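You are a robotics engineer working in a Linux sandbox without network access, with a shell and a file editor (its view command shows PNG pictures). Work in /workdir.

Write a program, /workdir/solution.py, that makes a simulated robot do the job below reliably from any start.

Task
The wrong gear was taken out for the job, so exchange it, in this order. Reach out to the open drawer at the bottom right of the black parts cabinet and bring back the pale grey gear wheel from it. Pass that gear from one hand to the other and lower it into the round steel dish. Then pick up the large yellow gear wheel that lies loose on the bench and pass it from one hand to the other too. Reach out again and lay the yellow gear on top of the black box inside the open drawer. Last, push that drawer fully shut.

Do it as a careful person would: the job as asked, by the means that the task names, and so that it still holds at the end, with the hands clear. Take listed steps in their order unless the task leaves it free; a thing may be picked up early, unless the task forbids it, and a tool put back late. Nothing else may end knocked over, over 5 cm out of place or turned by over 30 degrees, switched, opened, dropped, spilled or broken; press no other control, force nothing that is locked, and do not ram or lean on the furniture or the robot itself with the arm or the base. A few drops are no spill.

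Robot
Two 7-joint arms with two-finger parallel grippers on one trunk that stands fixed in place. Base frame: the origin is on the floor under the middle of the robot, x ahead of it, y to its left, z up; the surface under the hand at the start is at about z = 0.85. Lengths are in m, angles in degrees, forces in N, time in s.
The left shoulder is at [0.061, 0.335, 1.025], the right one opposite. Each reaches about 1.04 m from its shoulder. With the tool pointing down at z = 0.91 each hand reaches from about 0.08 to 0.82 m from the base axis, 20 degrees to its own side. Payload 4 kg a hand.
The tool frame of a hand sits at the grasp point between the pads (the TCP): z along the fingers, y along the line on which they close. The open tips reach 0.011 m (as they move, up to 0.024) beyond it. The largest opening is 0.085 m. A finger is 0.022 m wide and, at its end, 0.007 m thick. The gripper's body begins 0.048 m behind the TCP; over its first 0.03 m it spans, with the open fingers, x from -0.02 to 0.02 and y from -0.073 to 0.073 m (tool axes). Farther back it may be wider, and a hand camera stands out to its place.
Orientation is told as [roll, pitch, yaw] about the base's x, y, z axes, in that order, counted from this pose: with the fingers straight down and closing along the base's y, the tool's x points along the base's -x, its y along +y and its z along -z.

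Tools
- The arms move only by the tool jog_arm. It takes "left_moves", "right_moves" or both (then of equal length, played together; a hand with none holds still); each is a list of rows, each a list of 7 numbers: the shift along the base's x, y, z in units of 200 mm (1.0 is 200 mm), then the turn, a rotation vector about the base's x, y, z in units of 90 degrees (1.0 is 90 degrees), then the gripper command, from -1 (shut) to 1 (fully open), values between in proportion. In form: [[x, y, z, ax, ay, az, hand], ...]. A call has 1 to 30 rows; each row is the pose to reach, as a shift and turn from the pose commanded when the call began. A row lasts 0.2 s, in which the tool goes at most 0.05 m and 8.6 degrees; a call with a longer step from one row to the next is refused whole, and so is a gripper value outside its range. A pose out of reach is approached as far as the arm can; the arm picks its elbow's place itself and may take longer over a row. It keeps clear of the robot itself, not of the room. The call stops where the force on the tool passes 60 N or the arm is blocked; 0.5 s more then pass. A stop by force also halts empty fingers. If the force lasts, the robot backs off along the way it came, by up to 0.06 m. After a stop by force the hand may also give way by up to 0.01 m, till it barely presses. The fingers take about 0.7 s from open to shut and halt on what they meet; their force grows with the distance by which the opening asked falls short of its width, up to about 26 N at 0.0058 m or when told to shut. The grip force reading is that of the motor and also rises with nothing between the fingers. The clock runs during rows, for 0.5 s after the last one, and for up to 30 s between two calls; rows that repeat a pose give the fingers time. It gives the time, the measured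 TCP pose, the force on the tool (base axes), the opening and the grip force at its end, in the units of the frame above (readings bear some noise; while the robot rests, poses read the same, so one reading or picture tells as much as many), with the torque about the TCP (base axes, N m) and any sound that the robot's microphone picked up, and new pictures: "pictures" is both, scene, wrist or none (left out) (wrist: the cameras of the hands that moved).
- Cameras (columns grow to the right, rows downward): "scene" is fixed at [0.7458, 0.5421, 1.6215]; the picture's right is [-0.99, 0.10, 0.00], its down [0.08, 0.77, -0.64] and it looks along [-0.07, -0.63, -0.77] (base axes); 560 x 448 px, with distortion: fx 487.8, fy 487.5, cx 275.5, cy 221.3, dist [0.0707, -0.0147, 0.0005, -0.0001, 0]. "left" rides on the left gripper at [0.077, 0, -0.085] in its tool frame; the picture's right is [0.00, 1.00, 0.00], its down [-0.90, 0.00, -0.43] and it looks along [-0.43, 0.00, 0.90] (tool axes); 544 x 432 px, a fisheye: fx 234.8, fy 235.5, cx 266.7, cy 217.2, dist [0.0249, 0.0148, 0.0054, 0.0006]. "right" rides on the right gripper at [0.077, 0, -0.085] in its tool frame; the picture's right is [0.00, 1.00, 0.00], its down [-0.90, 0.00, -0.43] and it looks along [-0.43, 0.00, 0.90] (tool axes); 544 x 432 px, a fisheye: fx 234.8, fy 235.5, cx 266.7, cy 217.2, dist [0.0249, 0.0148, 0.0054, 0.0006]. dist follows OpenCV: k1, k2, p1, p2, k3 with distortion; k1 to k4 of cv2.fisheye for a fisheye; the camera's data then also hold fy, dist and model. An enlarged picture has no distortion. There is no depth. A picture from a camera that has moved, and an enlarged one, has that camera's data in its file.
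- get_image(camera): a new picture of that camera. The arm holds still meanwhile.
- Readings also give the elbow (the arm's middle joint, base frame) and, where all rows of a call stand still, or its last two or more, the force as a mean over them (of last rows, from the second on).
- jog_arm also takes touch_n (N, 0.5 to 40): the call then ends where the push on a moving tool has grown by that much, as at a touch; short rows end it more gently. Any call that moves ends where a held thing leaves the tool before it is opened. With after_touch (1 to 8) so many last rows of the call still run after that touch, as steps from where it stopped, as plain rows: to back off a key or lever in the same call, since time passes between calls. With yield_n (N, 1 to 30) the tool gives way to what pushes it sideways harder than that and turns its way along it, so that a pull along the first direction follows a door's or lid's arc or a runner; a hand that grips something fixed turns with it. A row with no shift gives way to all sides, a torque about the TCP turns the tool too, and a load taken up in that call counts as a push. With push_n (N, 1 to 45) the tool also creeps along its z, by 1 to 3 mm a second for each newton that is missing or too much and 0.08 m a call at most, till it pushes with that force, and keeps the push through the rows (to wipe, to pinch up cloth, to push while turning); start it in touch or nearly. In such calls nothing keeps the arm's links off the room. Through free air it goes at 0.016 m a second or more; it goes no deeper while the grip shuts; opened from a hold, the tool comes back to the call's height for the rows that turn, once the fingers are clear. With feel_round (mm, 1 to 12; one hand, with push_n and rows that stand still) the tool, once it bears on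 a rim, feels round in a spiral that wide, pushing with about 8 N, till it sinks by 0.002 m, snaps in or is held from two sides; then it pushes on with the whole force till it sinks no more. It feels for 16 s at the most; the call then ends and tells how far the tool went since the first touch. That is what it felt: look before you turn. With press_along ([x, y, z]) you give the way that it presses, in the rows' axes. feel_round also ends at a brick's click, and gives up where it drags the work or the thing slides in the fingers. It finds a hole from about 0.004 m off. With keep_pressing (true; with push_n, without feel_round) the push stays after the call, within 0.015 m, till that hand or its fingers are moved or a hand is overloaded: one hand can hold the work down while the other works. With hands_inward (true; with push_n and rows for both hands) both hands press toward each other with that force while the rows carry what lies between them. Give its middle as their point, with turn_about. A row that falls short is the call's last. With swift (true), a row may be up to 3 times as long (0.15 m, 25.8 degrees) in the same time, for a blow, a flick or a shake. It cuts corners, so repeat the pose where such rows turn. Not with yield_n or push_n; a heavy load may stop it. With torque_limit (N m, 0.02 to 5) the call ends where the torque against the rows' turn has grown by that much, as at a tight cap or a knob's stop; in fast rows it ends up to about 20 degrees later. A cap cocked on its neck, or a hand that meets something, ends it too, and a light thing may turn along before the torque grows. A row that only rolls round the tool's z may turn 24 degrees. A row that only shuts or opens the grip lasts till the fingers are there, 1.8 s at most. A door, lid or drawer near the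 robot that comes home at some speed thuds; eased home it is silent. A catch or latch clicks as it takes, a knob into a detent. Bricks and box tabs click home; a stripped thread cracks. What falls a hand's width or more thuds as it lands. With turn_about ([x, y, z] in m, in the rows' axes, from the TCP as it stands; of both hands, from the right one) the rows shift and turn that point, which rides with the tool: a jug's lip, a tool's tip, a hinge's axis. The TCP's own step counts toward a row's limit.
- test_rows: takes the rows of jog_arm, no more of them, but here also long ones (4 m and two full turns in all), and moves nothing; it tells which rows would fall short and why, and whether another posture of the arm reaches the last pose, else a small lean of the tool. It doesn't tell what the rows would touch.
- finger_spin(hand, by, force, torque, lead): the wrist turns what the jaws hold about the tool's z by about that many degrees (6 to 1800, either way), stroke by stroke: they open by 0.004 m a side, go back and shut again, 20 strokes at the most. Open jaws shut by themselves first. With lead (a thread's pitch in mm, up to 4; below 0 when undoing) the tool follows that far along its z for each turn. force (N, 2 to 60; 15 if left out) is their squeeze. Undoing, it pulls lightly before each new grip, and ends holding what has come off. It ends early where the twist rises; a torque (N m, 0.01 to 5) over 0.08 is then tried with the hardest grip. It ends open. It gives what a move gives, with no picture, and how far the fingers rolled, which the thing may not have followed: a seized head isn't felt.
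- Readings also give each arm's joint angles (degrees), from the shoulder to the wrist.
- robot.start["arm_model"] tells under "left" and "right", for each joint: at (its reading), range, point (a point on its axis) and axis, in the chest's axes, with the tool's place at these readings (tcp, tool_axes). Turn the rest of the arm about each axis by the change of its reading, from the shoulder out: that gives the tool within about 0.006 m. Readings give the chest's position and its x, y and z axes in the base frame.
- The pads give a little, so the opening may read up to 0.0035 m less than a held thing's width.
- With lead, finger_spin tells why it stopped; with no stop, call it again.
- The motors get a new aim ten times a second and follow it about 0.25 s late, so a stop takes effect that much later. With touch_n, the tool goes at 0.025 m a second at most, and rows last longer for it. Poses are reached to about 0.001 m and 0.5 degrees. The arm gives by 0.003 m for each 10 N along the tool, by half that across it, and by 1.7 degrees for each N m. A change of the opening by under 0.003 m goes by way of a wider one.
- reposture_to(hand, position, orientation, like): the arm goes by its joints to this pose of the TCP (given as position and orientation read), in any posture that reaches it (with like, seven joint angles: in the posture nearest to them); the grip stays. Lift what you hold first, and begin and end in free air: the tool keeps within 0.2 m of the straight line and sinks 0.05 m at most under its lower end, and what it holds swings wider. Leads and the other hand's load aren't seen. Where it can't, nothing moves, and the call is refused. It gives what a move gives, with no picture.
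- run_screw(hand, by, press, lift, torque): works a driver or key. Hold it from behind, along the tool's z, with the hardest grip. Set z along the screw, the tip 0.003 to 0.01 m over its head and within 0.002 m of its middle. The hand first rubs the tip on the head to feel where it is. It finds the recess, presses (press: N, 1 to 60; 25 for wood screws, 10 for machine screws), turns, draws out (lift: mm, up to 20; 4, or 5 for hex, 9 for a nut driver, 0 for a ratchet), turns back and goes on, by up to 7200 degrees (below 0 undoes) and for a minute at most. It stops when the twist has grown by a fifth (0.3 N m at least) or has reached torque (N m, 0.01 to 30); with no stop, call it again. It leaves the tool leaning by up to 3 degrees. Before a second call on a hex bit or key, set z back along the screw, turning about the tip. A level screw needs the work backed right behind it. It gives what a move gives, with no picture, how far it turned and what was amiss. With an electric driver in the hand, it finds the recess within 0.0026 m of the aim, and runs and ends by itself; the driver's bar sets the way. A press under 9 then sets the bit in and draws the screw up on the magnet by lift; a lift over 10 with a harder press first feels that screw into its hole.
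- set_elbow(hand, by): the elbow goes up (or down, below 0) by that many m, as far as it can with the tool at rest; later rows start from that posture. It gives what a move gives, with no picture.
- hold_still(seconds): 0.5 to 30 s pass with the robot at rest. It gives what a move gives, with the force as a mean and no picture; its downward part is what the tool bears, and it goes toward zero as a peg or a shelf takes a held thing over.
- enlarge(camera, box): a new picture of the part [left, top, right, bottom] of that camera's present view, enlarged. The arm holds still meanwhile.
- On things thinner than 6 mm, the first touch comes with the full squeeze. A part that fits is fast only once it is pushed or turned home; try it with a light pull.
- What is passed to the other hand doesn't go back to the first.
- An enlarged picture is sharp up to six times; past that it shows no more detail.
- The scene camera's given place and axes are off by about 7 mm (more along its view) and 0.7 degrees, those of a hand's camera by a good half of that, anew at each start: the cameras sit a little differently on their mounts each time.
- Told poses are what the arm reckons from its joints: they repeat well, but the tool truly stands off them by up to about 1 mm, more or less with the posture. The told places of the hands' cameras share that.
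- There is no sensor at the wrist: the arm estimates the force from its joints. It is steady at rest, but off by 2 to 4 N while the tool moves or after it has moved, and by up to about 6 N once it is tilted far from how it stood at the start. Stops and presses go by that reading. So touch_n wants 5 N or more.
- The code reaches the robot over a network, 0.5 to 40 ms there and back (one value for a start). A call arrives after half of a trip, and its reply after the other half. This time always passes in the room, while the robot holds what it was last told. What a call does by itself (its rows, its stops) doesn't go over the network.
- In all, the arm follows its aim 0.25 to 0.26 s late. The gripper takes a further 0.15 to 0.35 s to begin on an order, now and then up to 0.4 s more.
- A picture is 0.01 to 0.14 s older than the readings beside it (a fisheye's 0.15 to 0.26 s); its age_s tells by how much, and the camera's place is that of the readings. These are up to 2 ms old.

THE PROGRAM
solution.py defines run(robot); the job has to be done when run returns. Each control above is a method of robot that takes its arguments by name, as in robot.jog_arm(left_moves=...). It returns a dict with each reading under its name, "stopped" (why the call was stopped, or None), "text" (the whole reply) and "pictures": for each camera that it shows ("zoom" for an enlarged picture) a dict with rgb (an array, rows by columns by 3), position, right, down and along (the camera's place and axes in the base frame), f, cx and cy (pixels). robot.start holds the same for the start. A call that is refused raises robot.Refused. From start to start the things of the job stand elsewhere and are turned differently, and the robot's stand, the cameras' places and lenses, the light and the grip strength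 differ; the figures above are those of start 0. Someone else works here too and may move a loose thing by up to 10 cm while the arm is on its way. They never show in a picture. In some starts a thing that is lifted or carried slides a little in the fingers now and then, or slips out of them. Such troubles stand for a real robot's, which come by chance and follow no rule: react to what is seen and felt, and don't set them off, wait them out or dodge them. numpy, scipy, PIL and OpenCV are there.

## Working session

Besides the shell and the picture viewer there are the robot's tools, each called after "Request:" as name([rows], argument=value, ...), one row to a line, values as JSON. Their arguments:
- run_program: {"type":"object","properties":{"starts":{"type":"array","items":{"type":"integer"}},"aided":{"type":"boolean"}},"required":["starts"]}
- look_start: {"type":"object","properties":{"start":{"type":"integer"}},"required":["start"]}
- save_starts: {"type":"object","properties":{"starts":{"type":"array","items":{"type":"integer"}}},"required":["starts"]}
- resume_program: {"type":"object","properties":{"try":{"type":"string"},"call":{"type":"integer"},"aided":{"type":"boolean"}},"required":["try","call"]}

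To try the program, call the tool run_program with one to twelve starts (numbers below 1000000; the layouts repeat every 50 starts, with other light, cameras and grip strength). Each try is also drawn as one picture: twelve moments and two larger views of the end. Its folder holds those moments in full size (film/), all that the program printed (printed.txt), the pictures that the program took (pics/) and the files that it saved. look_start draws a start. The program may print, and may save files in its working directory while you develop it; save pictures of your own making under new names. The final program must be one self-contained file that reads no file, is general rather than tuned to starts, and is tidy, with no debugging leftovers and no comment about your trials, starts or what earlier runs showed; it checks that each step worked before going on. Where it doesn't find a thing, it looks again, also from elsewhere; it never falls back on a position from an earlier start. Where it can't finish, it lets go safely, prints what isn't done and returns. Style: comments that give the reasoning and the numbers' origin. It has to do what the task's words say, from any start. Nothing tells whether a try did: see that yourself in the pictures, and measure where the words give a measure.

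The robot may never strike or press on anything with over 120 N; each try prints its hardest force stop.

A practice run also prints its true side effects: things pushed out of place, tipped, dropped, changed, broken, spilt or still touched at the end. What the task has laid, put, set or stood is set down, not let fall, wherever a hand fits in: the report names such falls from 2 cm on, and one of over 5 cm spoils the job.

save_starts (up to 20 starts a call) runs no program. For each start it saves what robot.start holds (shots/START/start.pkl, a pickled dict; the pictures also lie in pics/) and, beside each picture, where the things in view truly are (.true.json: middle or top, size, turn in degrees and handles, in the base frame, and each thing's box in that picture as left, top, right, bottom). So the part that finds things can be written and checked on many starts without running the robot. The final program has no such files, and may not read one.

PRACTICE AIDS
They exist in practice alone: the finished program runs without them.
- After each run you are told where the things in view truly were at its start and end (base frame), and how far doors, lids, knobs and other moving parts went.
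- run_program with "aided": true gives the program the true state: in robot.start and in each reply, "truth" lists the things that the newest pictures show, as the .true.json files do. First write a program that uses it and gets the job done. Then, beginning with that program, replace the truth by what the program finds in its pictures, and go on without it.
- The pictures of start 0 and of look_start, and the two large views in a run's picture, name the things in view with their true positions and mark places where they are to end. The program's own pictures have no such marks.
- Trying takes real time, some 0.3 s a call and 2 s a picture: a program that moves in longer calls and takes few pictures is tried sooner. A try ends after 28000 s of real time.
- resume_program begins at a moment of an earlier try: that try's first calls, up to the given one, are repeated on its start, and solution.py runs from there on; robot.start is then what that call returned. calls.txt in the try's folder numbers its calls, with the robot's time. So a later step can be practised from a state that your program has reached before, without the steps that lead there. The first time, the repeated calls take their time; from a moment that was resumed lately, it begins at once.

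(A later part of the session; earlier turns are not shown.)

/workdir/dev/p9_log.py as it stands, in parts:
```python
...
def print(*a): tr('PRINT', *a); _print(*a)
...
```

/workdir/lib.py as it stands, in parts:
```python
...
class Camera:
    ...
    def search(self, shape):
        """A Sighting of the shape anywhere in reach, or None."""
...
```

```bash
cd /workdir && python3 - <<'E'
import re,glob,numpy as np
for f in sorted(glob.glob('runs/02[234]*/trace.txt')):
    L=open(f).read().replace('np.','').split('\n')
    k=[i for i,l in enumerate(L) if 'shut_drawer' in l]
    if not k: continue
    L=L[:k[0]]
    g=[l for l in L if re.search(r'pin\d+ yellow',l)][-1]; b=[l for l in L if re.search(r'pin\d+ black',l)][-1]; st=[l for l in L if ' stance' in l][-1]
    P=lambda l: np.array(eval(re.search(r'\(\[(.*?)\]',l)[1]))
    j=[l for l in L if "touch_n': 8" in l][-1]
    print(f[5:-10].ljust(13),((P(g)-P(b))[:2]*1000).round(),st.split('stance')[1],j.split('} ')[1][:34])
E
```

```text
022_start56   [ 0. -1.]  right cost 13 lean 24 head 0 stretch 0.629 True miss [0.4, -0.1, 3.5] [-1.7, 
022_start60   [4. 3.]  left cost 68 lean 46 head 0 stretch 0.690 True miss [0.5, -0.1, 3.5] [-1.7, 
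022_start70   [ 2. -1.]  left cost 67 lean 46 head 0 stretch 0.662 True miss [0.6, -0.3, 3.5] [-0.4, 
022_start71   [7. 0.]  left cost 67 lean 46 head 0 stretch 0.623 True miss [0.3, -0.3, 4.0] [0.3, -
022_start72   [ 1. -1.]  left cost 67 lean 46 head 0 stretch 0.623 True miss [-0.0, 0.4, 3.3] [0.8, 1
022_start73   [3. 0.]  left cost 68 lean 46 head 0 stretch 0.622 True miss [0.2, -0.0, 4.0] [-1.1, 
022_start74   [0. 2.]  left cost 71 lean 46 head 0 stretch 0.702 True miss [0.7, 0.1, 3.5] [0.3, 0.
022_start75   [2. 0.]  left cost 66 lean 46 head 0 stretch 0.594 True miss [0.4, -0.2, 3.5] [-2.0, 
022_start76   [6. 0.]  left cost 67 lean 46 head 0 stretch 0.620 True miss [0.6, 0.3, 2.6] [1.7, 1.
022_start77   [ 4. -1.]  left cost 67 lean 46 head 0 stretch 0.594 True miss [0.5, -0.1, 3.7] [-2.8, 
022_start78   [3. 1.]  left cost 67 lean 46 head 0 stretch 0.594 True miss [0.5, -0.1, 3.8] [-3.4, 
022_start79   [ 1. -1.]  right cost 67 lean 46 head 0 stretch 0.572 True miss [0.7, -0.1, 3.8] [0.7, 0
023_start105  [11. -1.]  left cost 66 lean 46 head 0 stretch 0.566 True miss [0.4, 0.4, 4.3] [-2.6, -
023_start108  [6. 1.]  left cost 77 lean 48 head -5 stretch 0.703 True miss [0.9, -0.2, 4.2] [-3.1, 
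023_start113  [0. 0.]  right cost 67 lean 46 head 0 stretch 0.571 True miss [0.5, -0.1, 3.7] [2.2, 1
023_start50   [6. 0.]  left cost 85 lean 48 head -5 stretch 0.701 True miss [0.5, 0.3, 5.3] [1.8, 1.
023_start51   [5. 0.]  left cost 67 lean 46 head 0 stretch 0.622 False miss [0.7, 0.2, 3.8] [-3.6, 
023_start52   [ 0. -1.]  left cost 13 lean 24 head 0 stretch 0.690 True miss [-0.0, -0.3, 3.5] [-0.9,
023_start55   [7. 0.]  left cost 67 lean 46 head 0 stretch 0.567 True miss [0.6, 0.4, 3.6] [-1.1, -
023_start58   [4. 1.]  left cost 94 lean 50 head -5 stretch 0.698 True miss [0.4, 0.0, 3.6] [0.2, -1
023_start67   [7. 1.]  right cost 67 lean 46 head 0 stretch 0.697 True miss [0.8, -0.3, 4.4] [-1.0, 
023_start68   [7. 0.]  left cost 67 lean 46 head 0 stretch 0.594 True miss [0.2, 0.3, 4.1] [-2.1, 2
023_start78   [4. 3.]  left cost 67 lean 46 head 0 stretch 0.594 True miss [0.4, 0.0, 3.6] [-2.9, 2
024_start104  [ 7. -1.]  right cost 67 lean 46 head 0 stretch 0.574 True miss [0.4, -0.2, 3.9] [-1.3, 
024_start106  [-2.  0.]  right cost 66 lean 46 head 0 stretch 0.508 True miss [0.8, -0.3, 4.1] [0.1, 0
024_start109  [6. 0.]  left cost 67 lean 46 head 0 stretch 0.648 True miss [0.4, -0.3, 3.5] [-1.7, 
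024_start113  [4. 0.]  right cost 67 lean 46 head 0 stretch 0.570 True miss [0.9, -0.2, 3.7] [1.3, 2
024_start117  [7. 1.]  right cost 67 lean 46 head 0 stretch 0.700 True miss [0.8, -0.1, 4.1] [-2.7, 
024_start54   [ 3. -2.]  right cost 66 lean 48 head 0 stretch 0.569 True miss [0.5, 0.4, 3.4] [-0.9, 1
```

```bash
cd /workdir && ls && cat build.sh && grep -n "def resting" -A45 dev/p3_plan.py
```

```text
__pycache__
a.png
b.png
build.sh
dev
dv.py
e1.py
e10.py
e2.py
e3.py
e4.py
e5.py
e6.py
e7.py
e8.py
e9.py
ed.py
kin.py
lib.py
m0.png
m1.png
m2.png
mont.py
pics
runs
shots
showlog.py
showpin.py
solution.py
start0
t1.py
t10.py
t11.py
t12.py
t13.py
t14.py
t15.py
t16.py
t2.py
t3.py
t4.py
t5.py
t6.py
t7.py
t8.py
t9.py
tab.py
tilt.pkl
tr.sh
tri.py
#!/bin/bash
cd /workdir; cat dev/p1_base.py dev/p2_vision.py dev/p2b_shapes.py dev/p2c_camera.py dev/p3_plan.py dev/p4_task.py > lib.py
if [ "$1" = dev ]; then cat lib.py dev/p9_log.py > solution.py; else cp lib.py solution.py; fi
python3 -m py_compile solution.py && wc -l solution.py
25:def resting(gear, grip, axes, spot):
26-    """The tool pose at which the gear, or a fingertip, meets the surface at `spot`.
27-
28-    A tilted gear swings down about its lowest edge when let go, which is allowed for.
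29-    """
30-    centre, normal = axes @ grip[:3, 3], axes @ grip[:3, 2]
31-    slope, radius = np.linalg.norm(normal[:2]), gear.diameter / 2
32-    lowest = min(centre[2] - radius * slope - gear.disc / 2 * abs(normal[2]),
33-                 axes[2, 2] * tip_reach(gear.diameter) - abs(axes[2, 0]) * PAD_HALF)
34-    swing = normal[:2] * (radius * slope / (1 + abs(normal[2])) + gear.disc / 2)
35-    return frame(spot + np.r_[swing - centre[:2], -lowest], axes)
36-
37-
38-def raised(pose, height):
39-    return shifted(pose, height * UP)
40-
41-
42-def hovering(pose):
43-    """Above a working pose and 7 cm back, from where the camera sees the work past the fingers."""
44-    ahead = np.cross(UP, pose[:3, 1])
45-    return shifted(pose, HOVER * UP - 0.07 * ahead * (1 if ahead @ pose[:3, 2] > -0.1 else -1))
46-
47-
48-# ------------------------------------------------------------------ planning
49-
50-Stance = namedtuple("Stance", "cost pose grip lean")
51-
52-
53-class Layout:
54-    """Where the drawer and the dish are, and how a hand best stands among them."""
55-
56-    def __init__(self):
57-        self.drawer = None              # the drawer's frame
58-        self.dish = None                # the middle of the dish's floor
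59-
60-    def levels(self, shape, place=None):
61-        """The heights at which a thing's foot can be."""
62-        if shape is DISH or shape is BOX:
63-            return [DISH_FLOOR if shape is DISH else BOX_TOP]
64-        in_dish = place is not None and self.dish is not None and apart(place, self.dish) < DISH_RIM_RADIUS
65-        return [DISH_FLOOR if in_dish else BENCH, BOX_TOP]
66-
67-    def clearance(self, points):
68-        """The least gap between these points and the drawer, the cabinet or the dish's wall."""
69-        local, gaps = into(np.linalg.inv(self.drawer), points), []
70-        for low, high in DRAWER_SOLIDS:
```

```bash
cd /workdir && cat dev/p3_plan.py && cat dev/p4_task.py
```

```text
# --------------------------------------------------------------------- grips
# A grip is the gear's pose in the tool frame. The gear's own frame sits in the
# middle of its disc, with z out of the face that the hand's camera sees and y
# along the line on which the fingers close.

def tip_grip(gear, lean, beyond=0.0):
    """The grip on a level gear of a leaning hand whose pads reach `beyond` below the disc.

    The rim meets the pads in the middle of the corner that dips into the disc's height.
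    """
    angle, depth = np.radians(lean), gear.disc / 2 + beyond
    ahead = min(depth / max(np.tan(angle), 1e-6), 2 * PAD_HALF * np.cos(angle))
    axes = tool_axes(0, lean).T
    corner = np.array([-PAD_HALF, 0, tip_reach(gear.diameter)])
    return frame(corner + axes @ [(ahead - depth * np.tan(angle)) / 2, 0, depth], axes)


def side_grip(gear):
    """The grip of a hand that lies in the gear's plane, its tips 9 mm past the middle."""
    return frame([0, 0, tip_reach(gear.diameter) - 0.009], tool_axes(0, 90).T)


def resting(gear, grip, axes, spot):
    """The tool pose at which the gear, or a fingertip, meets the surface at `spot`.

    A tilted gear swings down about its lowest edge when let go, which is allowed for.
    """
    centre, normal = axes @ grip[:3, 3], axes @ grip[:3, 2]
    slope, radius = np.linalg.norm(normal[:2]), gear.diameter / 2
    lowest = min(centre[2] - radius * slope - gear.disc / 2 * abs(normal[2]),
                 axes[2, 2] * tip_reach(gear.diameter) - abs(axes[2, 0]) * PAD_HALF)
    swing = normal[:2] * (radius * slope / (1 + abs(normal[2])) + gear.disc / 2)
    return frame(spot + np.r_[swing - centre[:2], -lowest], axes)


def raised(pose, height):
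    return shifted(pose, height * UP)


def hovering(pose):
    """Above a working pose and 7 cm back, from where the camera sees the work past the fingers."""
    ahead = np.cross(UP, pose[:3, 1])
    return shifted(pose, HOVER * UP - 0.07 * ahead * (1 if ahead @ pose[:3, 2] > -0.1 else -1))


# ------------------------------------------------------------------ planning

Stance = namedtuple("Stance", "cost pose grip lean")


class Layout:
    """Where the drawer and the dish are, and how a hand best stands among them."""

    def __init__(self):
        self.drawer = None              # the drawer's frame
        self.dish = None                # the middle of the dish's floor

    def levels(self, shape, place=None):
        """The heights at which a thing's foot can be."""
        if shape is DISH or shape is BOX:
            return [DISH_FLOOR if shape is DISH else BOX_TOP]
        in_dish = place is not None and self.dish is not None and apart(place, self.dish) < DISH_RIM_RADIUS
        return [DISH_FLOOR if in_dish else BENCH, BOX_TOP]

    def clearance(self, points):
        """The least gap between these points and the drawer, the cabinet or the dish's wall."""
        local, gaps = into(np.linalg.inv(self.drawer), points), []
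        for low, high in DRAWER_SOLIDS:
            outside = np.maximum(low - local, local - high)
            gaps.append(np.linalg.norm(np.maximum(outside, 0), axis=1) + np.minimum(outside.max(axis=1), 0))
        wall = np.interp(points[:, 2], (DISH_FLOOR, DISH_RIM), (DISH_FLOOR_RADIUS, DISH_RIM_RADIUS))
        gaps.append(np.hypot(np.linalg.norm(points[:, :2] - self.dish[:2], axis=1) - wall,
                             np.maximum(points[:, 2] - DISH_RIM, 0)))
        return np.min(gaps)

    def best(self, arm, gear, stances):
        """The cheapest of these Stances that the arm can take, once reach and room are counted in.

        Costs are in degrees of tilt. A stretched arm and a gap of under 7 mm weigh heavily;
        an overlap of more than the 5 mm by which the solids are drawn too large rules it out.
        """
        points, options = hand_points(gear.diameter + FINGER_PLAY), []
        for stance in stances:
            gap = self.clearance(into(stance.pose, points))
            if gap > -0.005 and arm.stretch(raised(stance.pose, CLOSE)) < FULL_REACH - 0.004:
                options.append(stance._replace(
                    cost=stance.cost + 2000 * max(0, arm.stretch(stance.pose) - EASY_REACH)
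                    + 8000 * max(0, 0.007 - gap) + 20000 * max(0, 0.003 - gap)))
        options.sort(key=lambda option: option.cost)
        feasible = (option for option in options[:60]
                    if all(arm.posture(pose) is not None for pose in (option.pose, hovering(option.pose))))
        return next(feasible, Stance(np.inf, None, None, None))

    def stance(self, arm, gear, spot, grip_at, leans=range(0, 59, 2), liked=0, headings=range(-90, 91, 5)):
        """The best way for an arm to have a gear rest at `spot`; grip_at gives the grip for a lean.

        The gear's tilt counts most, the hand's heading and a lean other than the liked one a little.
        """
        stances = []
        for lean, heading in itertools.product(leans, headings):
            grip = grip_at(lean)
            pose = resting(gear, grip, tool_axes(heading, lean), spot)
            cost = slant((pose @ grip)[:3, 2]) + 0.5 * abs(lean - liked) + 0.3 * abs(heading - np.mean(headings))
            stances.append(Stance(cost, pose, grip, lean))
        return self.best(arm, gear, stances)

    def straddle(self, arm, gear, sighting):
        """The best way to take a tilted gear from above, by the ends of its level diameter.

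        The hand's camera has to see a face at 25 degrees or more on the way there.
        """
        points, stances = hand_points(gear.diameter), []
        for over, spin, lean in itertools.product((0, 180), range(0, 360, 5), range(0, 76, 15)):
            disc = sighting.top @ frame(-gear.disc / 2 * UP, turn([1, 0, 0], over) @ turn(UP, spin))
            grip = frame([0, 0, tip_reach(gear.diameter) - 0.006], tool_axes(0, lean).T)
            pose = disc @ np.linalg.inv(grip)
            sight = unit(into(hovering(pose), LENS) - disc[:3, 3]) @ disc[:3, 2]
            if (abs(pose[2, 1]) < 0.27 and slant(-pose[:3, 2]) < 50 and sight > 0.42
                    and into(pose, points)[:, 2].min() > sighting.place[2] - 0.001):
                cost = slant(-pose[:3, 2]) + 60 * abs(pose[2, 1]) + 20 * np.linalg.norm(turn_between(arm.aim, pose))
                stances.append(Stance(cost, pose, grip, lean))
        return self.best(arm, gear, stances)

    def bare_spot(self):
        """A place on the bench that both hands reach, well inside its edges and away from the dish.

        The bench is clear for 0.5 m in front of the drawer and 0.3 m to either side.
        """
        box = self.drawer[:3, 3]
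        middle = np.array([min(box[0] - 0.23, 0.58), 0.03 + 0.3 * box[1], BENCH])
        spots = [middle + (x, y, 0) for x in (0, -0.04) for y in (0, -0.04, 0.04, -0.08, 0.08)]
        return max(spots, key=lambda spot: min(apart(spot, self.dish), 0.13))

    def meeting(self, giver, taker, take):
        """The gear's pose for a pass; `take` is the taker's tool pose in the gear's frame.

        The hands come from their own sides and the pair is rolled about the line
        between them, so that the joints have room and the gear stays low, with
        every part of the hands 8 cm up, over the dish and the drawer.
        """
        tools = np.linalg.inv(giver.hold), take
        across = giver.side * unit(tools[1][:3, 2] - tools[0][:3, 2])
        ahead = sum(tool[:3, 2] + 0.05 * tool[:3, 0] for tool in tools)
        ahead = unit(ahead - across * (ahead @ across))
        options = []
        for roll in range(-90, 91, 15):
            turned = frame(axes=turn([0, 1, 0], roll) @ np.array([ahead, across, np.cross(ahead, across)]))
            lowest = min(into(turned @ tool, hand_points(0.06))[:, 2].min() for tool in tools)
            pose = shifted(turned, self.bare_spot() + (0.08 - lowest) * UP)
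            postures = [arm.posture(pose @ tool) for arm, tool in zip((giver, taker), tools)]
            if not any(joints is None for joints in postures):
                strain = sum(3 * max(0, 25 - arm.slack(joints)) + max(0, 25 - joints[5]) + 0.1 * abs(joints[6])
                             for arm, joints in zip((giver, taker), postures))
                options.append((strain - 300 * lowest, pose))
        return min(options, key=lambda option: option[0], default=(np.inf, None))


# ------------------------------------------------------------------- the job

class Job:
    def __init__(self, robot):
        readings = dict(robot.start)
        self.arms = [Arm(robot, name, readings) for name in ("right", "left")]
        self.layout = Layout()
        self.scene = Camera(robot, self.layout)
        self.eyes = {arm: Camera(robot, self.layout, arm) for arm in self.arms}
        self.before = None              # the scene camera's view before anything is moved
        self.undone = ["grey gear into the dish", "yellow gear on to the box", "drawer shut"]

    def do(self):
        self.get_ready()
        self.deliver(GREY)
        self.undone.pop(0)
        self.deliver(YELLOW)
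        self.undone.pop(0)
        self.shut_drawer()
        self.undone.pop(0)

    def other(self, arm):
        return self.arms[arm is self.arms[0]]

    def rise(self, arm):
        """Take a low hand straight up out of the dish or the drawer, then back to where long moves begin."""
        if arm.pose[2, 3] < BENCH + HOVER + 0.015:
            arm.jog(raised(arm.pose, CLOSE), 0.015)
            arm.jog(raised(hovering(arm.aim), -CLOSE - 0.02))

    def park(self, arm):
        """Back beside its own shoulder: clear of the work, and of the scene camera's view even from behind."""
        self.rise(arm)
        pose = frame([0.25, 0.56 * arm.side, BENCH + 0.21], tool_axes(0, 10))
        if np.linalg.norm(arm.pose[:3, 3] - pose[:3, 3]) > 0.01:
            arm.travel(pose)

    # -------------------------------------------------------------- looking

    def lookouts(self, arm):
        """Poses from which a hand's camera overlooks the bench on its own side and in the middle."""
        return [frame([x, y * arm.side, BENCH + 0.25], tool_axes(0, lean))
                for x, y, lean in ((0.5, 0.2, 25), (0.6, 0.03, 45), (0.4, 0.03, 5), (0.6, 0.3, 45))]

    def side_views(self, arm, place):
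        """Low poses round a place, 60 degrees apart: to one of them a gear on its rim shows its face."""
        axes = tool_axes(-90 * arm.side, 30)    # the lens then looks straight down, and its wide view does the rest
        poses = [frame(place + turn(UP, -bearing * arm.side) @ (-0.22, 0, 0.13), axes) for bearing in (90, 30, 150)]
        return [pose for pose in poses if pose[0, 3] > 0.25 and abs(pose[1, 3]) < 0.5
                and self.layout.clearance(into(pose, hand_points(FULL_OPEN))) > 0.03
                and arm.posture(pose) is not None]

    def get_ready(self):
        """Set both hand cameras right, then find the box and the dish."""
        for arm in self.arms:           # apart first, since each hand is about to turn half round
            arm.go(shifted(arm.aim, (0, 0.3 * arm.side - arm.aim[1, 3], 0)))
        for arm in self.arms:
            for pose in self.lookouts(arm):     # the dark fingers need the pale bench behind them
                arm.travel(pose)
                if self.eyes[arm].calibrate():
                    break
            self.park(arm)

        def box_in_view(eye):           # a dark oblong may be anything; the box is the one under the grey gear
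            gear = eye.search(SHAPE_OF[GREY])
            box = gear and eye.inspect(BOX, np.r_[gear.place[:2], BOX_TOP], (BOX_WIDTH - GREY.diameter) / 2)
            return box and (gear, box)

        found = self.look_round(self.lookouts, box_in_view)
        if not found:
            raise Trouble("the grey gear on its box is nowhere to be seen")
        gear, box = found
        self.note(BOX, box)
        # The scene camera errs by up to 5 cm at this distance, a hand's by a tenth of that.
        rough = self.scene.inspect(SHAPE_OF[GREY], gear.place, 0.07)
        if rough:
            self.scene.align(rough.top[:3, 3], gear.top[:3, 3])
        self.before = self.scene.whole()
        self.note(DISH, self.find(DISH))

    def look_round(self, poses, look):
        """What look(camera) first finds as each hand in turn goes through its poses(arm), or None."""
        for arm in self.arms:
            found = None
            for pose in poses(arm):
                arm.travel(pose)
                found = look(self.eyes[arm])
                if found:
                    break
            self.park(arm)
            if found:
                return found
        return None

    def looks(self, shape):
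        """The results of ever wider looks for a thing; both hands are empty and parked."""
        yield self.scene.search(shape)
        if shape is not DISH and shape is not BOX:
            # A gear that fell may stand on its rim or lean on something. It shows as a change in the scene.
            changes = self.scene.changes(self.before)
            yield self.scene.first_of(shape, changes, any_tilt=True)
            for place in changes[:4]:
                yield self.look_round(lambda arm: self.side_views(arm, place),
                                      lambda eye: eye.first_of(shape, [place], any_tilt=True))
        yield self.look_round(self.lookouts, lambda eye: eye.search(shape))

    def find(self, shape, tried=None):
        """A Sighting of a thing, wherever it now is. One that only repeats what was `tried` in vain comes last."""
        sighting = None
        for sighting in filter(None, self.looks(shape)):
            if tried is None or apart(sighting.place, tried.place) > 0.002:
                break
        if sighting is None:
            raise Trouble(f"the {shape.name} is nowhere to be seen")
        return sighting

    def note(self, shape, sighting):
        """Keep the place of the dish or the box."""
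        if sighting and shape is DISH:
            self.layout.dish = np.r_[sighting.place[:2], DISH_FLOOR]
        elif sighting and shape is BOX:
            self.layout.drawer = frame(np.r_[sighting.place[:2], BOX_TOP], sighting.top[:3, :3])

    def home_in(self, arm, shape, sighting, plan):
        """Bring a hand to CLOSE over its work, looking twice on the way.

        plan(sighting) makes the Stance. Gives the last Stance and Sighting, or
        None twice if the thing has left its place or isn't at rest.
        """
        eye, stance = self.eyes[arm], plan(sighting)
        if stance.pose is None:
            raise Trouble(f"the {arm.name} hand can't reach the {shape.name}")
        arm.travel(hovering(stance.pose))
        for neighbour, place in map(self.goal, (GREY, YELLOW)):     # the fingers may have to pass close by them
            if neighbour is not shape and apart(place, sighting.place) < 0.13:
                self.note(neighbour, eye.inspect(neighbour, place, 0.03))
        for spread, tolerance in ((0.055, 0.065), (0.012, 0.004)):
            before, sighting = sighting, eye.inspect(shape, sighting.place, spread, sighting.tilted)
            if sighting is None or apart(sighting.place, before.place) > tolerance:
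                return None, None
            self.note(shape, sighting)
            stance = plan(sighting)
            if stance.pose is None:
                return None, None
            if shape is not BOX:        # from close by the hand and its gear hide the box
                arm.go(raised(stance.pose, CLOSE))
        return stance, sighting

    # ------------------------------------------------------------- planning

    def goal(self, gear):
        """The shape of the thing on which a gear is to lie, and the spot on it."""
        return (DISH, self.layout.dish) if gear is GREY else (BOX, self.layout.drawer[:3, 3])

    def picking(self, arm, gear, sighting, **choice):
        """How a hand best picks the gear up."""
        if sighting.tilted:
            return self.layout.straddle(arm, gear, sighting)
        return self.layout.stance(arm, gear, sighting.place, lambda lean: tip_grip(gear, lean, sighting.gap), **choice)

    def taking(self, arm, gear, flip):
        """How a hand best lays the gear down, with the grip that it has to take for that."""
        # Face to face the pads can go past the disc; 4 mm is the hub, which is below in the dish.
        beyond = HUB_HEIGHT if gear is GREY else 0.002
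        return self.layout.stance(arm, gear, self.goal(gear)[1],
                                  lambda lean: tip_grip(gear, lean, beyond) if flip else side_grip(gear))

    # ------------------------------------------------------------- handling

    def deliver(self, gear):
        """Pick a gear up, pass it over and lay it in its place; after a mishap, go on from where it lies."""
        taker = None                    # once it is passed, only this hand touches it, as long as it can reach it
        tried = None
        for _ in range(12):
            sighting, tried = self.find(SHAPE_OF[gear], tried), None
            try:
                if taker and self.picking(taker, gear, sighting).pose is None:
                    taker = None
                if sighting.tilted:     # first it is laid flat
                    arm = taker or min(self.arms, key=lambda arm: self.picking(arm, gear, sighting).cost)
                    self.pick(arm, gear, sighting)
                    self.put_aside(arm)
                elif taker:
                    self.fetch_again(taker, gear, sighting)
                else:
                    taker = self.fetch_and_pass(gear, sighting)
                if taker and taker.holding:
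                    self.park(self.other(taker))
                    self.lay_down(taker)
                    self.park(taker)
                    return
            except Lost as mishap:
                print(f"Looking again: {mishap}.")
                tried = sighting
            self.free_hands()
        raise Trouble(f"the {gear.name} keeps getting away")

    def fetch_and_pass(self, gear, sighting):
        """Gives the hand that has the gear in the end, or None if it was only brought nearer."""
        # A hand that leans by over 44 degrees leaves no room for a second one at its side.
        leans = range(0, 45 if gear is YELLOW else 59, 2)
        picks = {arm: self.picking(arm, gear, sighting, leans=leans).cost for arm in self.arms}
        lays = {arm: self.taking(arm, gear, gear is GREY or not sighting.hub_up).cost for arm in self.arms}
        least = min(picks.values()) + min(lays.values())
        if least == np.inf:
            raise Trouble(f"the {gear.name} or its place is out of reach")
        giver = min(self.arms, key=lambda arm: picks[arm] + lays[self.other(arm)])
        if picks[giver] + lays[self.other(giver)] > least + 100:
            # One arm alone reaches both places well. It puts the gear where the other can pick it up.
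            self.pick(min(picks, key=picks.get), gear, sighting)
            return None
        hub_up = self.pick(giver, gear, sighting, leans=leans)
        return self.hand_over(giver, flip=gear is GREY or not hub_up)

    def fetch_again(self, arm, gear, sighting):
        """Pick up a gear that fell after its pass; a yellow one that fell hub down is turned over instead."""
        if gear is GREY or sighting.hub_up:
            hub_up = self.pick(arm, gear, sighting, liked=self.taking(arm, gear, True).lean or 0)
            if gear is YELLOW and not hub_up:
                self.put_aside(arm)
            return
        # The wrist nears the bench at 62 degrees of lean, the camera at 46 the other way. That turns
        # the gear 18 degrees past upright, where 11 are enough for it to settle on its other face.
        steep = self.picking(arm, gear, sighting, leans=[62]).cost < 80
        hub_up = self.pick(arm, gear, sighting, **({"leans": [62]} if steep else {}))
        self.put_aside(arm, **({"leans": [-46], "headings": range(90, 271, 10)} if steep and not hub_up else {}))

    def pick(self, arm, gear, sighting, **choice):
        """Take a gear from where it lies; says whether its hub is up."""
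        arm.grip(gear.diameter + 0.02)
        stance, sighting = self.home_in(arm, SHAPE_OF[gear], sighting,
                                        lambda seen: self.picking(arm, gear, seen, **choice))
        if stance is None:
            raise Lost(f"the {gear.name} has moved")
        arm.opening = gear.diameter + FINGER_PLAY
        arm.go(raised(stance.pose, 0.02), 0.012)
        if not arm.jog(raised(stance.pose, 0.003), 0.005, touch_n=12):
            raise Lost(f"the fingers met something over the {gear.name}")
        arm.settle(raised(stance.pose, 0.003))
        # The disc is thin, so the tips feel for the surface. They stand further out
        # once shut on the gear, and then are to be 0.3 mm off it.
        arm.jog(raised(arm.aim, -0.008), 0.002, touch_n=8)
        swing = (tip_reach(gear.diameter) - tip_reach(arm.opening)) * -stance.pose[2, 2]
        arm.jog(raised(stance.pose, arm.pose[2, 3] - stance.pose[2, 3] + swing + 0.0003))
        arm.grip(0)
        if not arm.spans(gear):
            raise Lost(f"the fingers missed the {gear.name}")
        arm.holding, arm.hold = gear, stance.grip
        arm.go(raised(stance.pose, CLOSE), 0.015)
        arm.go(hovering(stance.pose))
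        self.eyes[arm].measure_hold()
        return sighting.hub_up

    def hand_over(self, giver, flip):
        """Pass the held gear to the other hand, which closes across the giver's fingers; gives that hand."""
        taker, gear = self.other(giver), giver.holding
        grip = self.taking(taker, gear, flip).grip
        if grip is None:
            raise Trouble(f"the {taker.name} hand can't reach the place for the {gear.name}")
        takes = [frame(axes=turn(UP, quarter) @ turn([1, 0, 0], 180 * flip)) @ np.linalg.inv(grip)
                 for quarter in (90, -90)]
        _, meeting, take = min(((*self.layout.meeting(giver, taker, take), take) for take in takes),
                               key=lambda option: option[0])
        if meeting is None:
            raise Trouble("the hands can't meet")

        def short_by(gap):
            return meeting @ shifted(take, -gap * (UP if flip else take[:3, 2]))

        taker.grip(gear.diameter + 0.022)
        giver.travel(meeting @ np.linalg.inv(giver.hold))
        taker.travel(short_by(0.08))
        for _ in range(3):
            taker.go(short_by(0.045))
            self.eyes[giver].measure_hold()
            meeting = giver.pose @ giver.hold
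            taker.go(short_by(0.03))
            taker.go(short_by(0), 0.006)
            taker.settle(short_by(0))
            taker.grip(0)
            if taker.spans(gear):
                break
            taker.grip(gear.diameter + 0.022)
        else:
            taker.go(short_by(0.08))
            raise Lost(f"the {taker.name} hand gets no hold of the {gear.name}")
        giver.holding = None
        giver.grip(gear.diameter + 0.016)
        passed = taker.spans(gear)
        giver.go(shifted(giver.aim, 0.06 * meeting[:3, 2]), 0.015)
        if not passed:
            raise Lost(f"the {gear.name} fell as the {giver.name} hand let go")
        taker.holding, taker.hold = gear, grip
        return taker

    def lay_down(self, arm):
        """Lower the held gear into the dish or on to the box, and see that it lies there."""
        eye, gear = self.eyes[arm], arm.holding

        def plan(_):
            eye.measure_hold()
            return self.layout.stance(arm, gear, self.goal(gear)[1], lambda lean: arm.hold)

        for _ in range(4):
            shape, spot = self.goal(gear)
            stance, _ = self.home_in(arm, shape, Sighting(spot), plan)
            if stance and self.lower(arm, stance.pose):
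                break
            self.rise(arm)
            sighting = eye.search(shape) or self.scene.search(shape)
            if sighting is None:        # free both cameras for a wider look
                self.free_hands()
                self.note(shape, self.find(shape))
                raise Lost(f"the {shape.name} had moved out of sight")
            self.note(shape, sighting)
        else:
            raise Trouble(f"the way down to the {shape.name} isn't free")
        spot = self.goal(gear)[1]
        seen = eye.inspect(SHAPE_OF[gear], spot, 0.03)
        # 20 mm off the middle a gear still lies flat on the dish's floor, and well inside the box's edge.
        if (seen is None or apart(seen.place, spot) > 0.02 or abs(seen.place[2] - spot[2]) > 0.005
                or gear is YELLOW and not seen.hub_up):
            raise Lost(f"the {gear.name} doesn't lie well at the {shape.name}")

    def lower(self, arm, pose):
        """Go down till the gear or a fingertip touches, let go and draw back; not if something is in the way."""
        opening = arm.width + 0.009
        arm.go(raised(pose, CLOSE))
        if not arm.jog(raised(pose, 0.007), 0.005, touch_n=12):
            return False
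        arm.holding = None
        arm.jog(raised(arm.aim, -0.011), 0.002, touch_n=8)
        arm.jog(arm.pose)               # takes the push off
        arm.grip(opening)
        arm.go(raised(pose, CLOSE), 0.012)
        arm.go(hovering(pose))
        return True

    def put_aside(self, arm, **choice):
        """Set the held gear down on bare bench."""
        self.rise(arm)
        stance = self.layout.stance(arm, arm.holding, self.layout.bare_spot(), lambda lean: arm.hold, **choice)
        if stance.pose is None:
            raise Trouble(f"the {arm.name} hand finds no way to set the {arm.holding.name} down")
        arm.travel(hovering(stance.pose))
        if not self.lower(arm, stance.pose):
            arm.holding = None          # it rests on something already
            arm.grip(arm.width + 0.009)

    def free_hands(self):
        """Empty, open and park both hands, the empty one first."""
        for arm in sorted(self.arms, key=lambda arm: arm.holding is not None):
            try:
                if arm.holding:
                    self.put_aside(arm)
            except Lost as mishap:
                print(f"Meanwhile {mishap}.")
            if arm.opening == 0:
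                arm.grip(max(arm.width + 0.009, 0.04))
            self.park(arm)

    # --------------------------------------------------------------- drawer

    def shut_drawer(self):
        """Push the drawer's front with the shut fingertips till it goes no further."""
        arm = self.arms[int(self.layout.drawer[1, 3] > 0)]
        drawer = self.layout.drawer
        axes = drawer[:3, :3] @ tool_axes(0, 58)

        def pushed(way, up=0.0):
            """The pose in which the tips' front edge has pushed the drawer by `way`."""
            return frame(into(drawer, (DRAWER_FRONT + way, 0, up)) - axes @ (PAD_HALF, 0, tip_reach(0)), axes)

        def reached(pose):
            return (pose[:3, 3] - pushed(0)[:3, 3]) @ drawer[:3, 0]

        arm.grip(0)
        arm.travel(pushed(-0.06, 0.06))
        arm.go(pushed(-0.03), 0.02)
        arm.jog(pushed(DRAWER_TRAVEL - 0.005), 0.005, touch_n=10)
        # The cabinet stands loose and slides from about 10 N on, so the last bit goes in
        # small steps. The tips fall behind their aim by 1 mm for each 3 N; the drawer runs
        # with under 2 N, so 2 mm behind is its stop.
        way = reached(arm.aim)
        while way - reached(arm.pose) < 0.002 and way < DRAWER_TRAVEL + 0.02:
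            way += 0.001
            arm.jog(pushed(way))
        travel = reached(arm.pose)
        arm.go(pushed(travel - 0.03), 0.015)
        arm.go(pushed(-0.03, 0.10))
        self.park(arm)
        if abs(travel - DRAWER_TRAVEL) > 0.008:
            raise Trouble(f"the drawer stopped after {travel:.3f} m")


def run(robot):
    job = Job(robot)
    try:
        job.do()
        print("The gears are exchanged and the drawer is shut.")
    except (Trouble, robot.Refused) as trouble:
        print(f"Stopped: {trouble}. Not done: {'; '.join(job.undone)}.")
        try:
            job.free_hands()
        except (Trouble, robot.Refused) as further:
            print(f"The hands aren't parked: {further}.")
```

```bash
cd /workdir && cat dev/p1_base.py
```

```text
"""Exchange two gear wheels between a cabinet drawer, a steel dish and the bench.

Lengths are in m, angles in degrees; poses are 4x4 matrices in the base frame.

Both gears are gripped by the rim. A gear passed between hands that face each
other arrives upside down. That does no harm in the dish, where the hand has to
come straight down, so the grey gear is passed that way. The yellow gear is to
lie hub up as it did before, so the second hand takes it from the side, in the
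gear's own plane, and lays it down edge first.
"""
import itertools
from collections import namedtuple

import cv2
import numpy as np
from scipy import ndimage, optimize, signal
from scipy.spatial.transform import Rotation

# ---------------------------------------------------------------- the things
# Sizes are measured from enlarged pictures and by touch. No place is assumed.

BENCH = 0.85                    # height of the bench top, from the robot's description
# disc: the thickness without the hub. tints: limits on how much yellower than its surroundings
# it looks; under any light pale grey comes to 0.13 at most, yellow to 0.2 at least.
Gear = namedtuple("Gear", "name diameter disc teeth tints")
GREY = Gear("grey gear", 0.0478, 0.007, 33, (-np.inf, 0.3))
YELLOW = Gear("yellow gear", 0.0337, 0.006, 23, (0.12, np.inf))
HUB_HEIGHT, HUB_RADIUS, BORE_RADIUS = 0.004, 0.0045, 0.0015     # the hub is on one side only
DISH_RIM, DISH_RIM_RADIUS = BENCH + 0.035, 0.051
DISH_FLOOR, DISH_FLOOR_RADIUS = BENCH + 0.004, 0.043
BOX_TOP, BOX_DEPTH, BOX_WIDTH = BENCH + 0.048, 0.056, 0.092
# The drawer's frame sits in the middle of the box's top, with x into the cabinet.
DRAWER_FRONT, DRAWER_TRAVEL = -0.041, 0.115
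DRAWER_SOLIDS = [               # (low corner, high corner) in that frame
    ((-0.056, -0.066, -0.03), (-0.040, 0.066, 0.021)),      # front wall with its lip
    ((-0.043, -0.075, -0.03), (0.075, -0.061, 0.021)),      # side walls
    ((-0.043, 0.061, -0.03), (0.075, 0.075, 0.021)),
    ((0.060, -0.080, -0.05), (0.250, 0.450, 0.400)),        # cabinet, with the other drawers' lips
]

# ----------------------------------------------------------------- the robot

SIDE = {"left": 1, "right": -1}
FULL_OPEN = 0.085
PAD_HALF = 0.011                # half the width of a finger
LENS = (0.077, 0.0, -0.085)     # a hand's camera in the tool frame
WRIST_BACK = 0.3095             # wrist centre behind the TCP, from the arm model
EASY_REACH, FULL_REACH = 0.700, 0.733   # shoulder to wrist; a straight arm spans 0.735
FINGER_PLAY = 0.012             # opening beyond a gear's diameter: four times the error of a sighting each side
HOVER = 0.10                    # height over the work at which long moves begin and end
CLOSE = 0.04                    # height for the last look: just above the dish's rim and the drawer's walls
UP = np.array([0.0, 0.0, 1.0])
TOOL_DOWN = np.diag([-1.0, 1.0, -1.0])  # tool axes at a told orientation of zero


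class Trouble(Exception):
    """A step can't be done."""


class Lost(Trouble):
    """A gear isn't where it should be, which a fresh look and another go may mend."""


# ------------------------------------------------------------------ geometry

def unit(vector):
    return vector / np.linalg.norm(vector, axis=-1, keepdims=True)


def turn(axis, degrees):
    return Rotation.from_rotvec(np.radians(degrees) * np.asarray(axis, float)).as_matrix()


def turn_between(first, second):
    """Rotation vector (radians, base axes) from one pose's axes to another's."""
    return Rotation.from_matrix(second[:3, :3] @ first[:3, :3].T).as_rotvec()


def frame(place=(0, 0, 0), axes=np.eye(3)):
    pose = np.eye(4)
    pose[:3, :3], pose[:3, 3] = axes, place
    return pose


def shifted(pose, by):
    return frame(pose[:3, 3] + by, pose[:3, :3])


def into(pose, points):
    """Points given in a frame, expressed in the frame's parent."""
    return np.asarray(points, float) @ pose[:3, :3].T + pose[:3, 3]


def apart(first, second):
    """Distance between two places, seen from above."""
    return float(np.linalg.norm(np.asarray(first)[:2] - np.asarray(second)[:2]))


def slant(direction):
    """Degrees between a direction and straight up."""
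    return np.degrees(np.arccos(np.clip(direction[2], -1, 1)))


def tool_axes(heading, lean):
    """Fingers pointing down and `lean` degrees towards `heading`, pads upright.

    The camera is then on the upper side, where it looks down on the work and
    stays clear of the bench.
    """
    return turn(UP, heading) @ turn([0, 1, 0], -lean) @ np.diag([1.0, -1.0, -1.0])


def tip_reach(opening):
    """How far the fingertips stand beyond the TCP.

    The fingers swing on 57.5 mm links, which gives the stated 0.011 when open
    and 0.024 when shut.
    """
    return np.sqrt(0.0575 ** 2 - (opening / 2 - 0.0055) ** 2) - 0.033


def hand_points(opening):
    """Points over the outer edges of a hand (tool frame), for clearance checks."""
    tip, inner = tip_reach(opening), opening / 2
    edges = []
    for x, y in itertools.product((-1, 1), repeat=2):
        edges += [(np.multiply(a, (x, y, 1)), np.multiply(b, (x, y, 1))) for a, b in (
            ((PAD_HALF, inner, tip), (PAD_HALF, inner, tip - 0.038)),               # pad
            ((PAD_HALF, inner + 0.008, tip), (PAD_HALF, inner + 0.008, tip - 0.033)),
            ((0.0135, inner + 0.008, tip - 0.033), (0.0135, inner + 0.031, tip - 0.047)),
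            ((0.0135, inner + 0.031, tip - 0.047), (0.0135, 0.070, -0.075)),        # outer links
            ((0.0195, inner + 0.014, tip - 0.039), (0.0195, 0.020, -0.078)),        # inner link
            ((0.0195, inner + 0.002, tip - 0.039), (0.0195, 0.007, -0.078)),
            ((0.046, 0.0, -0.078), (0.046, 0.0, -WRIST_BACK)),                      # wrist
            ((0.033, 0.033, -0.078), (0.033, 0.033, -WRIST_BACK)),
            ((0.0, 0.046, -0.078), (0.0, 0.046, -WRIST_BACK)))]
    for y in (-0.02, 0.02):
        edges += [((-0.055, y, -0.075), (-0.055, y, -0.115)),                       # block
                  ((0.090, y, -0.072), (0.103, y, -0.100)),                         # camera
                  ((0.090, y, -0.072), (0.046, y, -0.090)),
                  ((0.085, 2 * y, -0.135), (0.085, 2 * y, -0.165))]                 # wrist's housing
    return np.vstack([np.linspace(a, b, 9) for a, b in edges])


# -------------------------------------------------------------------- motion

class Arm:
    """One arm: its kinematics, its readings and its moves."""

    def __init__(self, robot, name, readings):
        self.robot, self.name, self.readings = robot, name, readings
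        self.side = SIDE[name]
        model = robot.start["arm_model"][name]
        self.chest = frame(readings["chest position"], np.array(readings["chest axes"]).T)
        self.zero, self.limits = np.array(model["at"]), np.array(model["range"])
        self.axes, self.pivots = unit(np.array(model["axis"])), np.array(model["point"])
        self.tcp = frame(model["tcp"], Rotation.from_matrix(np.array(model["tool_axes"]).T).as_matrix())
        self.shoulder = into(self.chest, self.pivots[1])
        self.aim = self.pose            # the commanded pose, from which rows count
        self.opening = FULL_OPEN        # the commanded opening
        self.holding = None             # the Gear in its fingers
        self.hold = None                # the grip on it

    @property
    def pose(self):
        told = Rotation.from_euler("xyz", self.readings[self.name + "_orientation"], degrees=True)
        return frame(self.readings[self.name + "_position"], told.as_matrix() @ TOOL_DOWN)

    @property
    def width(self):
        return self.readings[self.name + "_grip_width"]

    @property
    def joints(self):
        return np.array(self.readings[self.name + "_joint angles"])

    def stretch(self, pose):
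        """Distance from the shoulder to the wrist for this tool pose."""
        return np.linalg.norm(pose[:3, 3] - WRIST_BACK * pose[:3, 2] - self.shoulder)

    def forward(self, joints):
        """Tool pose, and every joint's point and axis."""
        chain, points, axes = self.chest, [], []
        turns = Rotation.from_rotvec(self.axes * np.radians(joints - self.zero)[:, None]).as_matrix()
        for axis, pivot, turned in zip(self.axes, self.pivots, turns):
            points.append(into(chain, pivot))
            axes.append(chain[:3, :3] @ axis)
            chain = chain @ frame(pivot - turned @ pivot, turned)
        return chain @ self.tcp, np.array(points), np.array(axes)

    def posture(self, pose):
        """Joint angles for a pose, or None if there are none.

        Always the same family: elbow up and 30 degrees outwards, shoulder and
        wrist bent forwards. Left to itself the arm drifts towards its joint
        limits over a series of large turns.
        """
        if self.stretch(pose) > FULL_REACH:
            return None
        line = unit(pose[:3, 3] - WRIST_BACK * pose[:3, 2] - self.shoulder)
        across = turn(line, -30 * self.side) @ unit(np.cross(UP, line))
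        joints = np.array([-20.0, 30, -30, 80, 0, 70, 0])
        for _ in range(80):
            now, points, axes = self.forward(joints)
            # 0.3 m per radian weighs turns against shifts.
            error = np.r_[pose[:3, 3] - now[:3, 3], 0.3 * turn_between(now, pose),
                          (self.shoulder - points[3]) @ across]
            if np.linalg.norm(error[:6]) < 5e-4 and abs(error[6]) < 0.02:
                break
            swing = np.cross(axes, points[3] - points) @ across * (np.arange(7) < 3)
            slopes = np.vstack([np.cross(axes, now[:3, 3] - points).T, 0.3 * axes.T, swing])
            step = np.degrees(np.linalg.solve(slopes.T @ slopes + 1e-5 * np.eye(7), slopes.T @ error))
            joints += step * min(1.0, 20 / np.abs(step).max())
            joints[3] = np.clip(joints[3], *self.limits[3])
            for bend in (1, 5):         # a joint bent backwards has a twin that is bent forwards
                if joints[bend] < 0:
                    joints[bend - 1:bend + 2] += 180, -2 * joints[bend], 180
            joints = (joints + 180) % 360 - 180
        else:
            return None
        return joints if self.slack(joints) > 0 else None

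    def slack(self, joints):
        """Degrees left to the nearest joint limit."""
        return min((joints - self.limits[:, 0]).min(), (self.limits[:, 1] - joints).min())

    def note(self, reply):
        """Keep the readings of a reply; says whether the call ran to its end."""
        self.readings.update(reply)
        if reply["stopped"]:
            self.aim = self.pose
        if self.holding and not self.spans(self.holding):
            gear, self.holding = self.holding, None
            raise Lost(f"the {gear.name} slipped from the {self.name} hand")
        return not reply["stopped"]

    def spans(self, gear):
        """Whether the fingers stand as on this gear's rim; the pads give by up to 3.5 mm."""
        return -0.006 < self.width - gear.diameter < 0.003

    def wait(self, seconds=0.5):
        self.note(self.robot.hold_still(seconds=seconds))

    def jog(self, goal, step=0.035, **options):
        """Go straight to a pose in rows of `step`; says whether it got through unstopped."""
        begin, turned = self.aim, turn_between(self.aim, goal)
        way = goal[:3, 3] - begin[:3, 3]
        count = int(max(np.linalg.norm(way) / step, np.degrees(np.linalg.norm(turned)) / 7)) + 1
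        for done in range(0, count, 25):
            shares = np.arange(1, min(25, count - done) + 1) / count
            rows = [[*(way * share / 0.2), *(turned * share / (np.pi / 2)), 2 * self.opening / FULL_OPEN - 1]
                    for share in shares]
            self.aim = frame(self.aim[:3, 3] + way * shares[-1],
                             Rotation.from_rotvec(turned * shares[-1]).as_matrix() @ self.aim[:3, :3])
            if not self.note(self.robot.jog_arm(**{self.name + "_moves": np.array(rows).tolist()}, **options)):
                return False
        return True

    def go(self, goal, step=0.035):
        """A straight move through free air, checked for having arrived."""
        for _ in range(2):              # a gear that slides in the fingers may end a call early
            self.jog(goal, step)
            if np.linalg.norm(self.pose[:3, 3] - goal[:3, 3]) < 0.006:
                return
            self.aim = self.pose
        raise Trouble(f"the {self.name} hand didn't get to {goal[:3, 3].round(3)}")

    def settle(self, goal):
        """Take out the millimetre that joint friction leaves after a move."""
        miss = goal[:3, 3] - self.pose[:3, 3]
        if np.linalg.norm(miss) > 0.0007:
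            self.jog(shifted(self.aim, miss))

    def grip(self, opening):
        self.opening = float(np.clip(opening, 0, FULL_OPEN))
        self.jog(self.aim)

    def travel(self, goal, depth=0):
        """A long move by the joints, which ends in the posture of `posture`.

        Joint moves bow away from the straight line. One that would bow by over
        3 cm, or turn a joint by nearly half a turn, is split at its middle.
        """
        joints = self.posture(goal)
        if joints is None:
            raise Trouble(f"the {self.name} hand can't reach {goal[:3, 3].round(3)}")
        middle = self.forward((self.joints + joints) / 2)[0]
        straight = frame((self.pose[:3, 3] + goal[:3, 3]) / 2, middle[:3, :3])
        bow = np.linalg.norm(middle[:3, 3] - straight[:3, 3])
        sweep = np.abs(joints - self.joints).max()
        if (bow > 0.03 or sweep > 150) and depth < 3 and self.posture(straight) is not None:
            self.travel(straight, depth + 1)
            self.travel(goal, depth + 1)
            return
        told = Rotation.from_matrix(goal[:3, :3] @ TOOL_DOWN).as_euler("xyz", degrees=True)
        try:
            reply = self.robot.reposture_to(hand=self.name, position=goal[:3, 3].tolist(),
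                                            orientation=told.tolist(), like=joints.tolist())
        except self.robot.Refused:
            self.go(goal)
            return
        self.aim = goal
        if not self.note(reply):
            self.go(goal)
```

```bash
cd /workdir && ./build.sh && tail -15 solution.py && grep -n -i -E "truth|open\(|pickle|imwrite|trace|debug|start [0-9]|trial" solution.py
```

```text
1265 solution.py
        if abs(travel - DRAWER_TRAVEL) > 0.008:
            raise Trouble(f"the drawer stopped after {travel:.3f} m")


def run(robot):
    job = Job(robot)
    try:
        job.do()
        print("The gears are exchanged and the drawer is shut.")
    except (Trouble, robot.Refused) as trouble:
        print(f"Stopped: {trouble}. Not done: {'; '.join(job.undone)}.")
        try:
            job.free_hands()
        except (Trouble, robot.Refused) as further:
            print(f"The hands aren't parked: {further}.")
402:                lambda trial: -self.support(outline_at(trial * steps), blur, 0.5).mean(), best,
503:    change = view.fit(lambda trial: placed(pose(trial), outline), steps)
```

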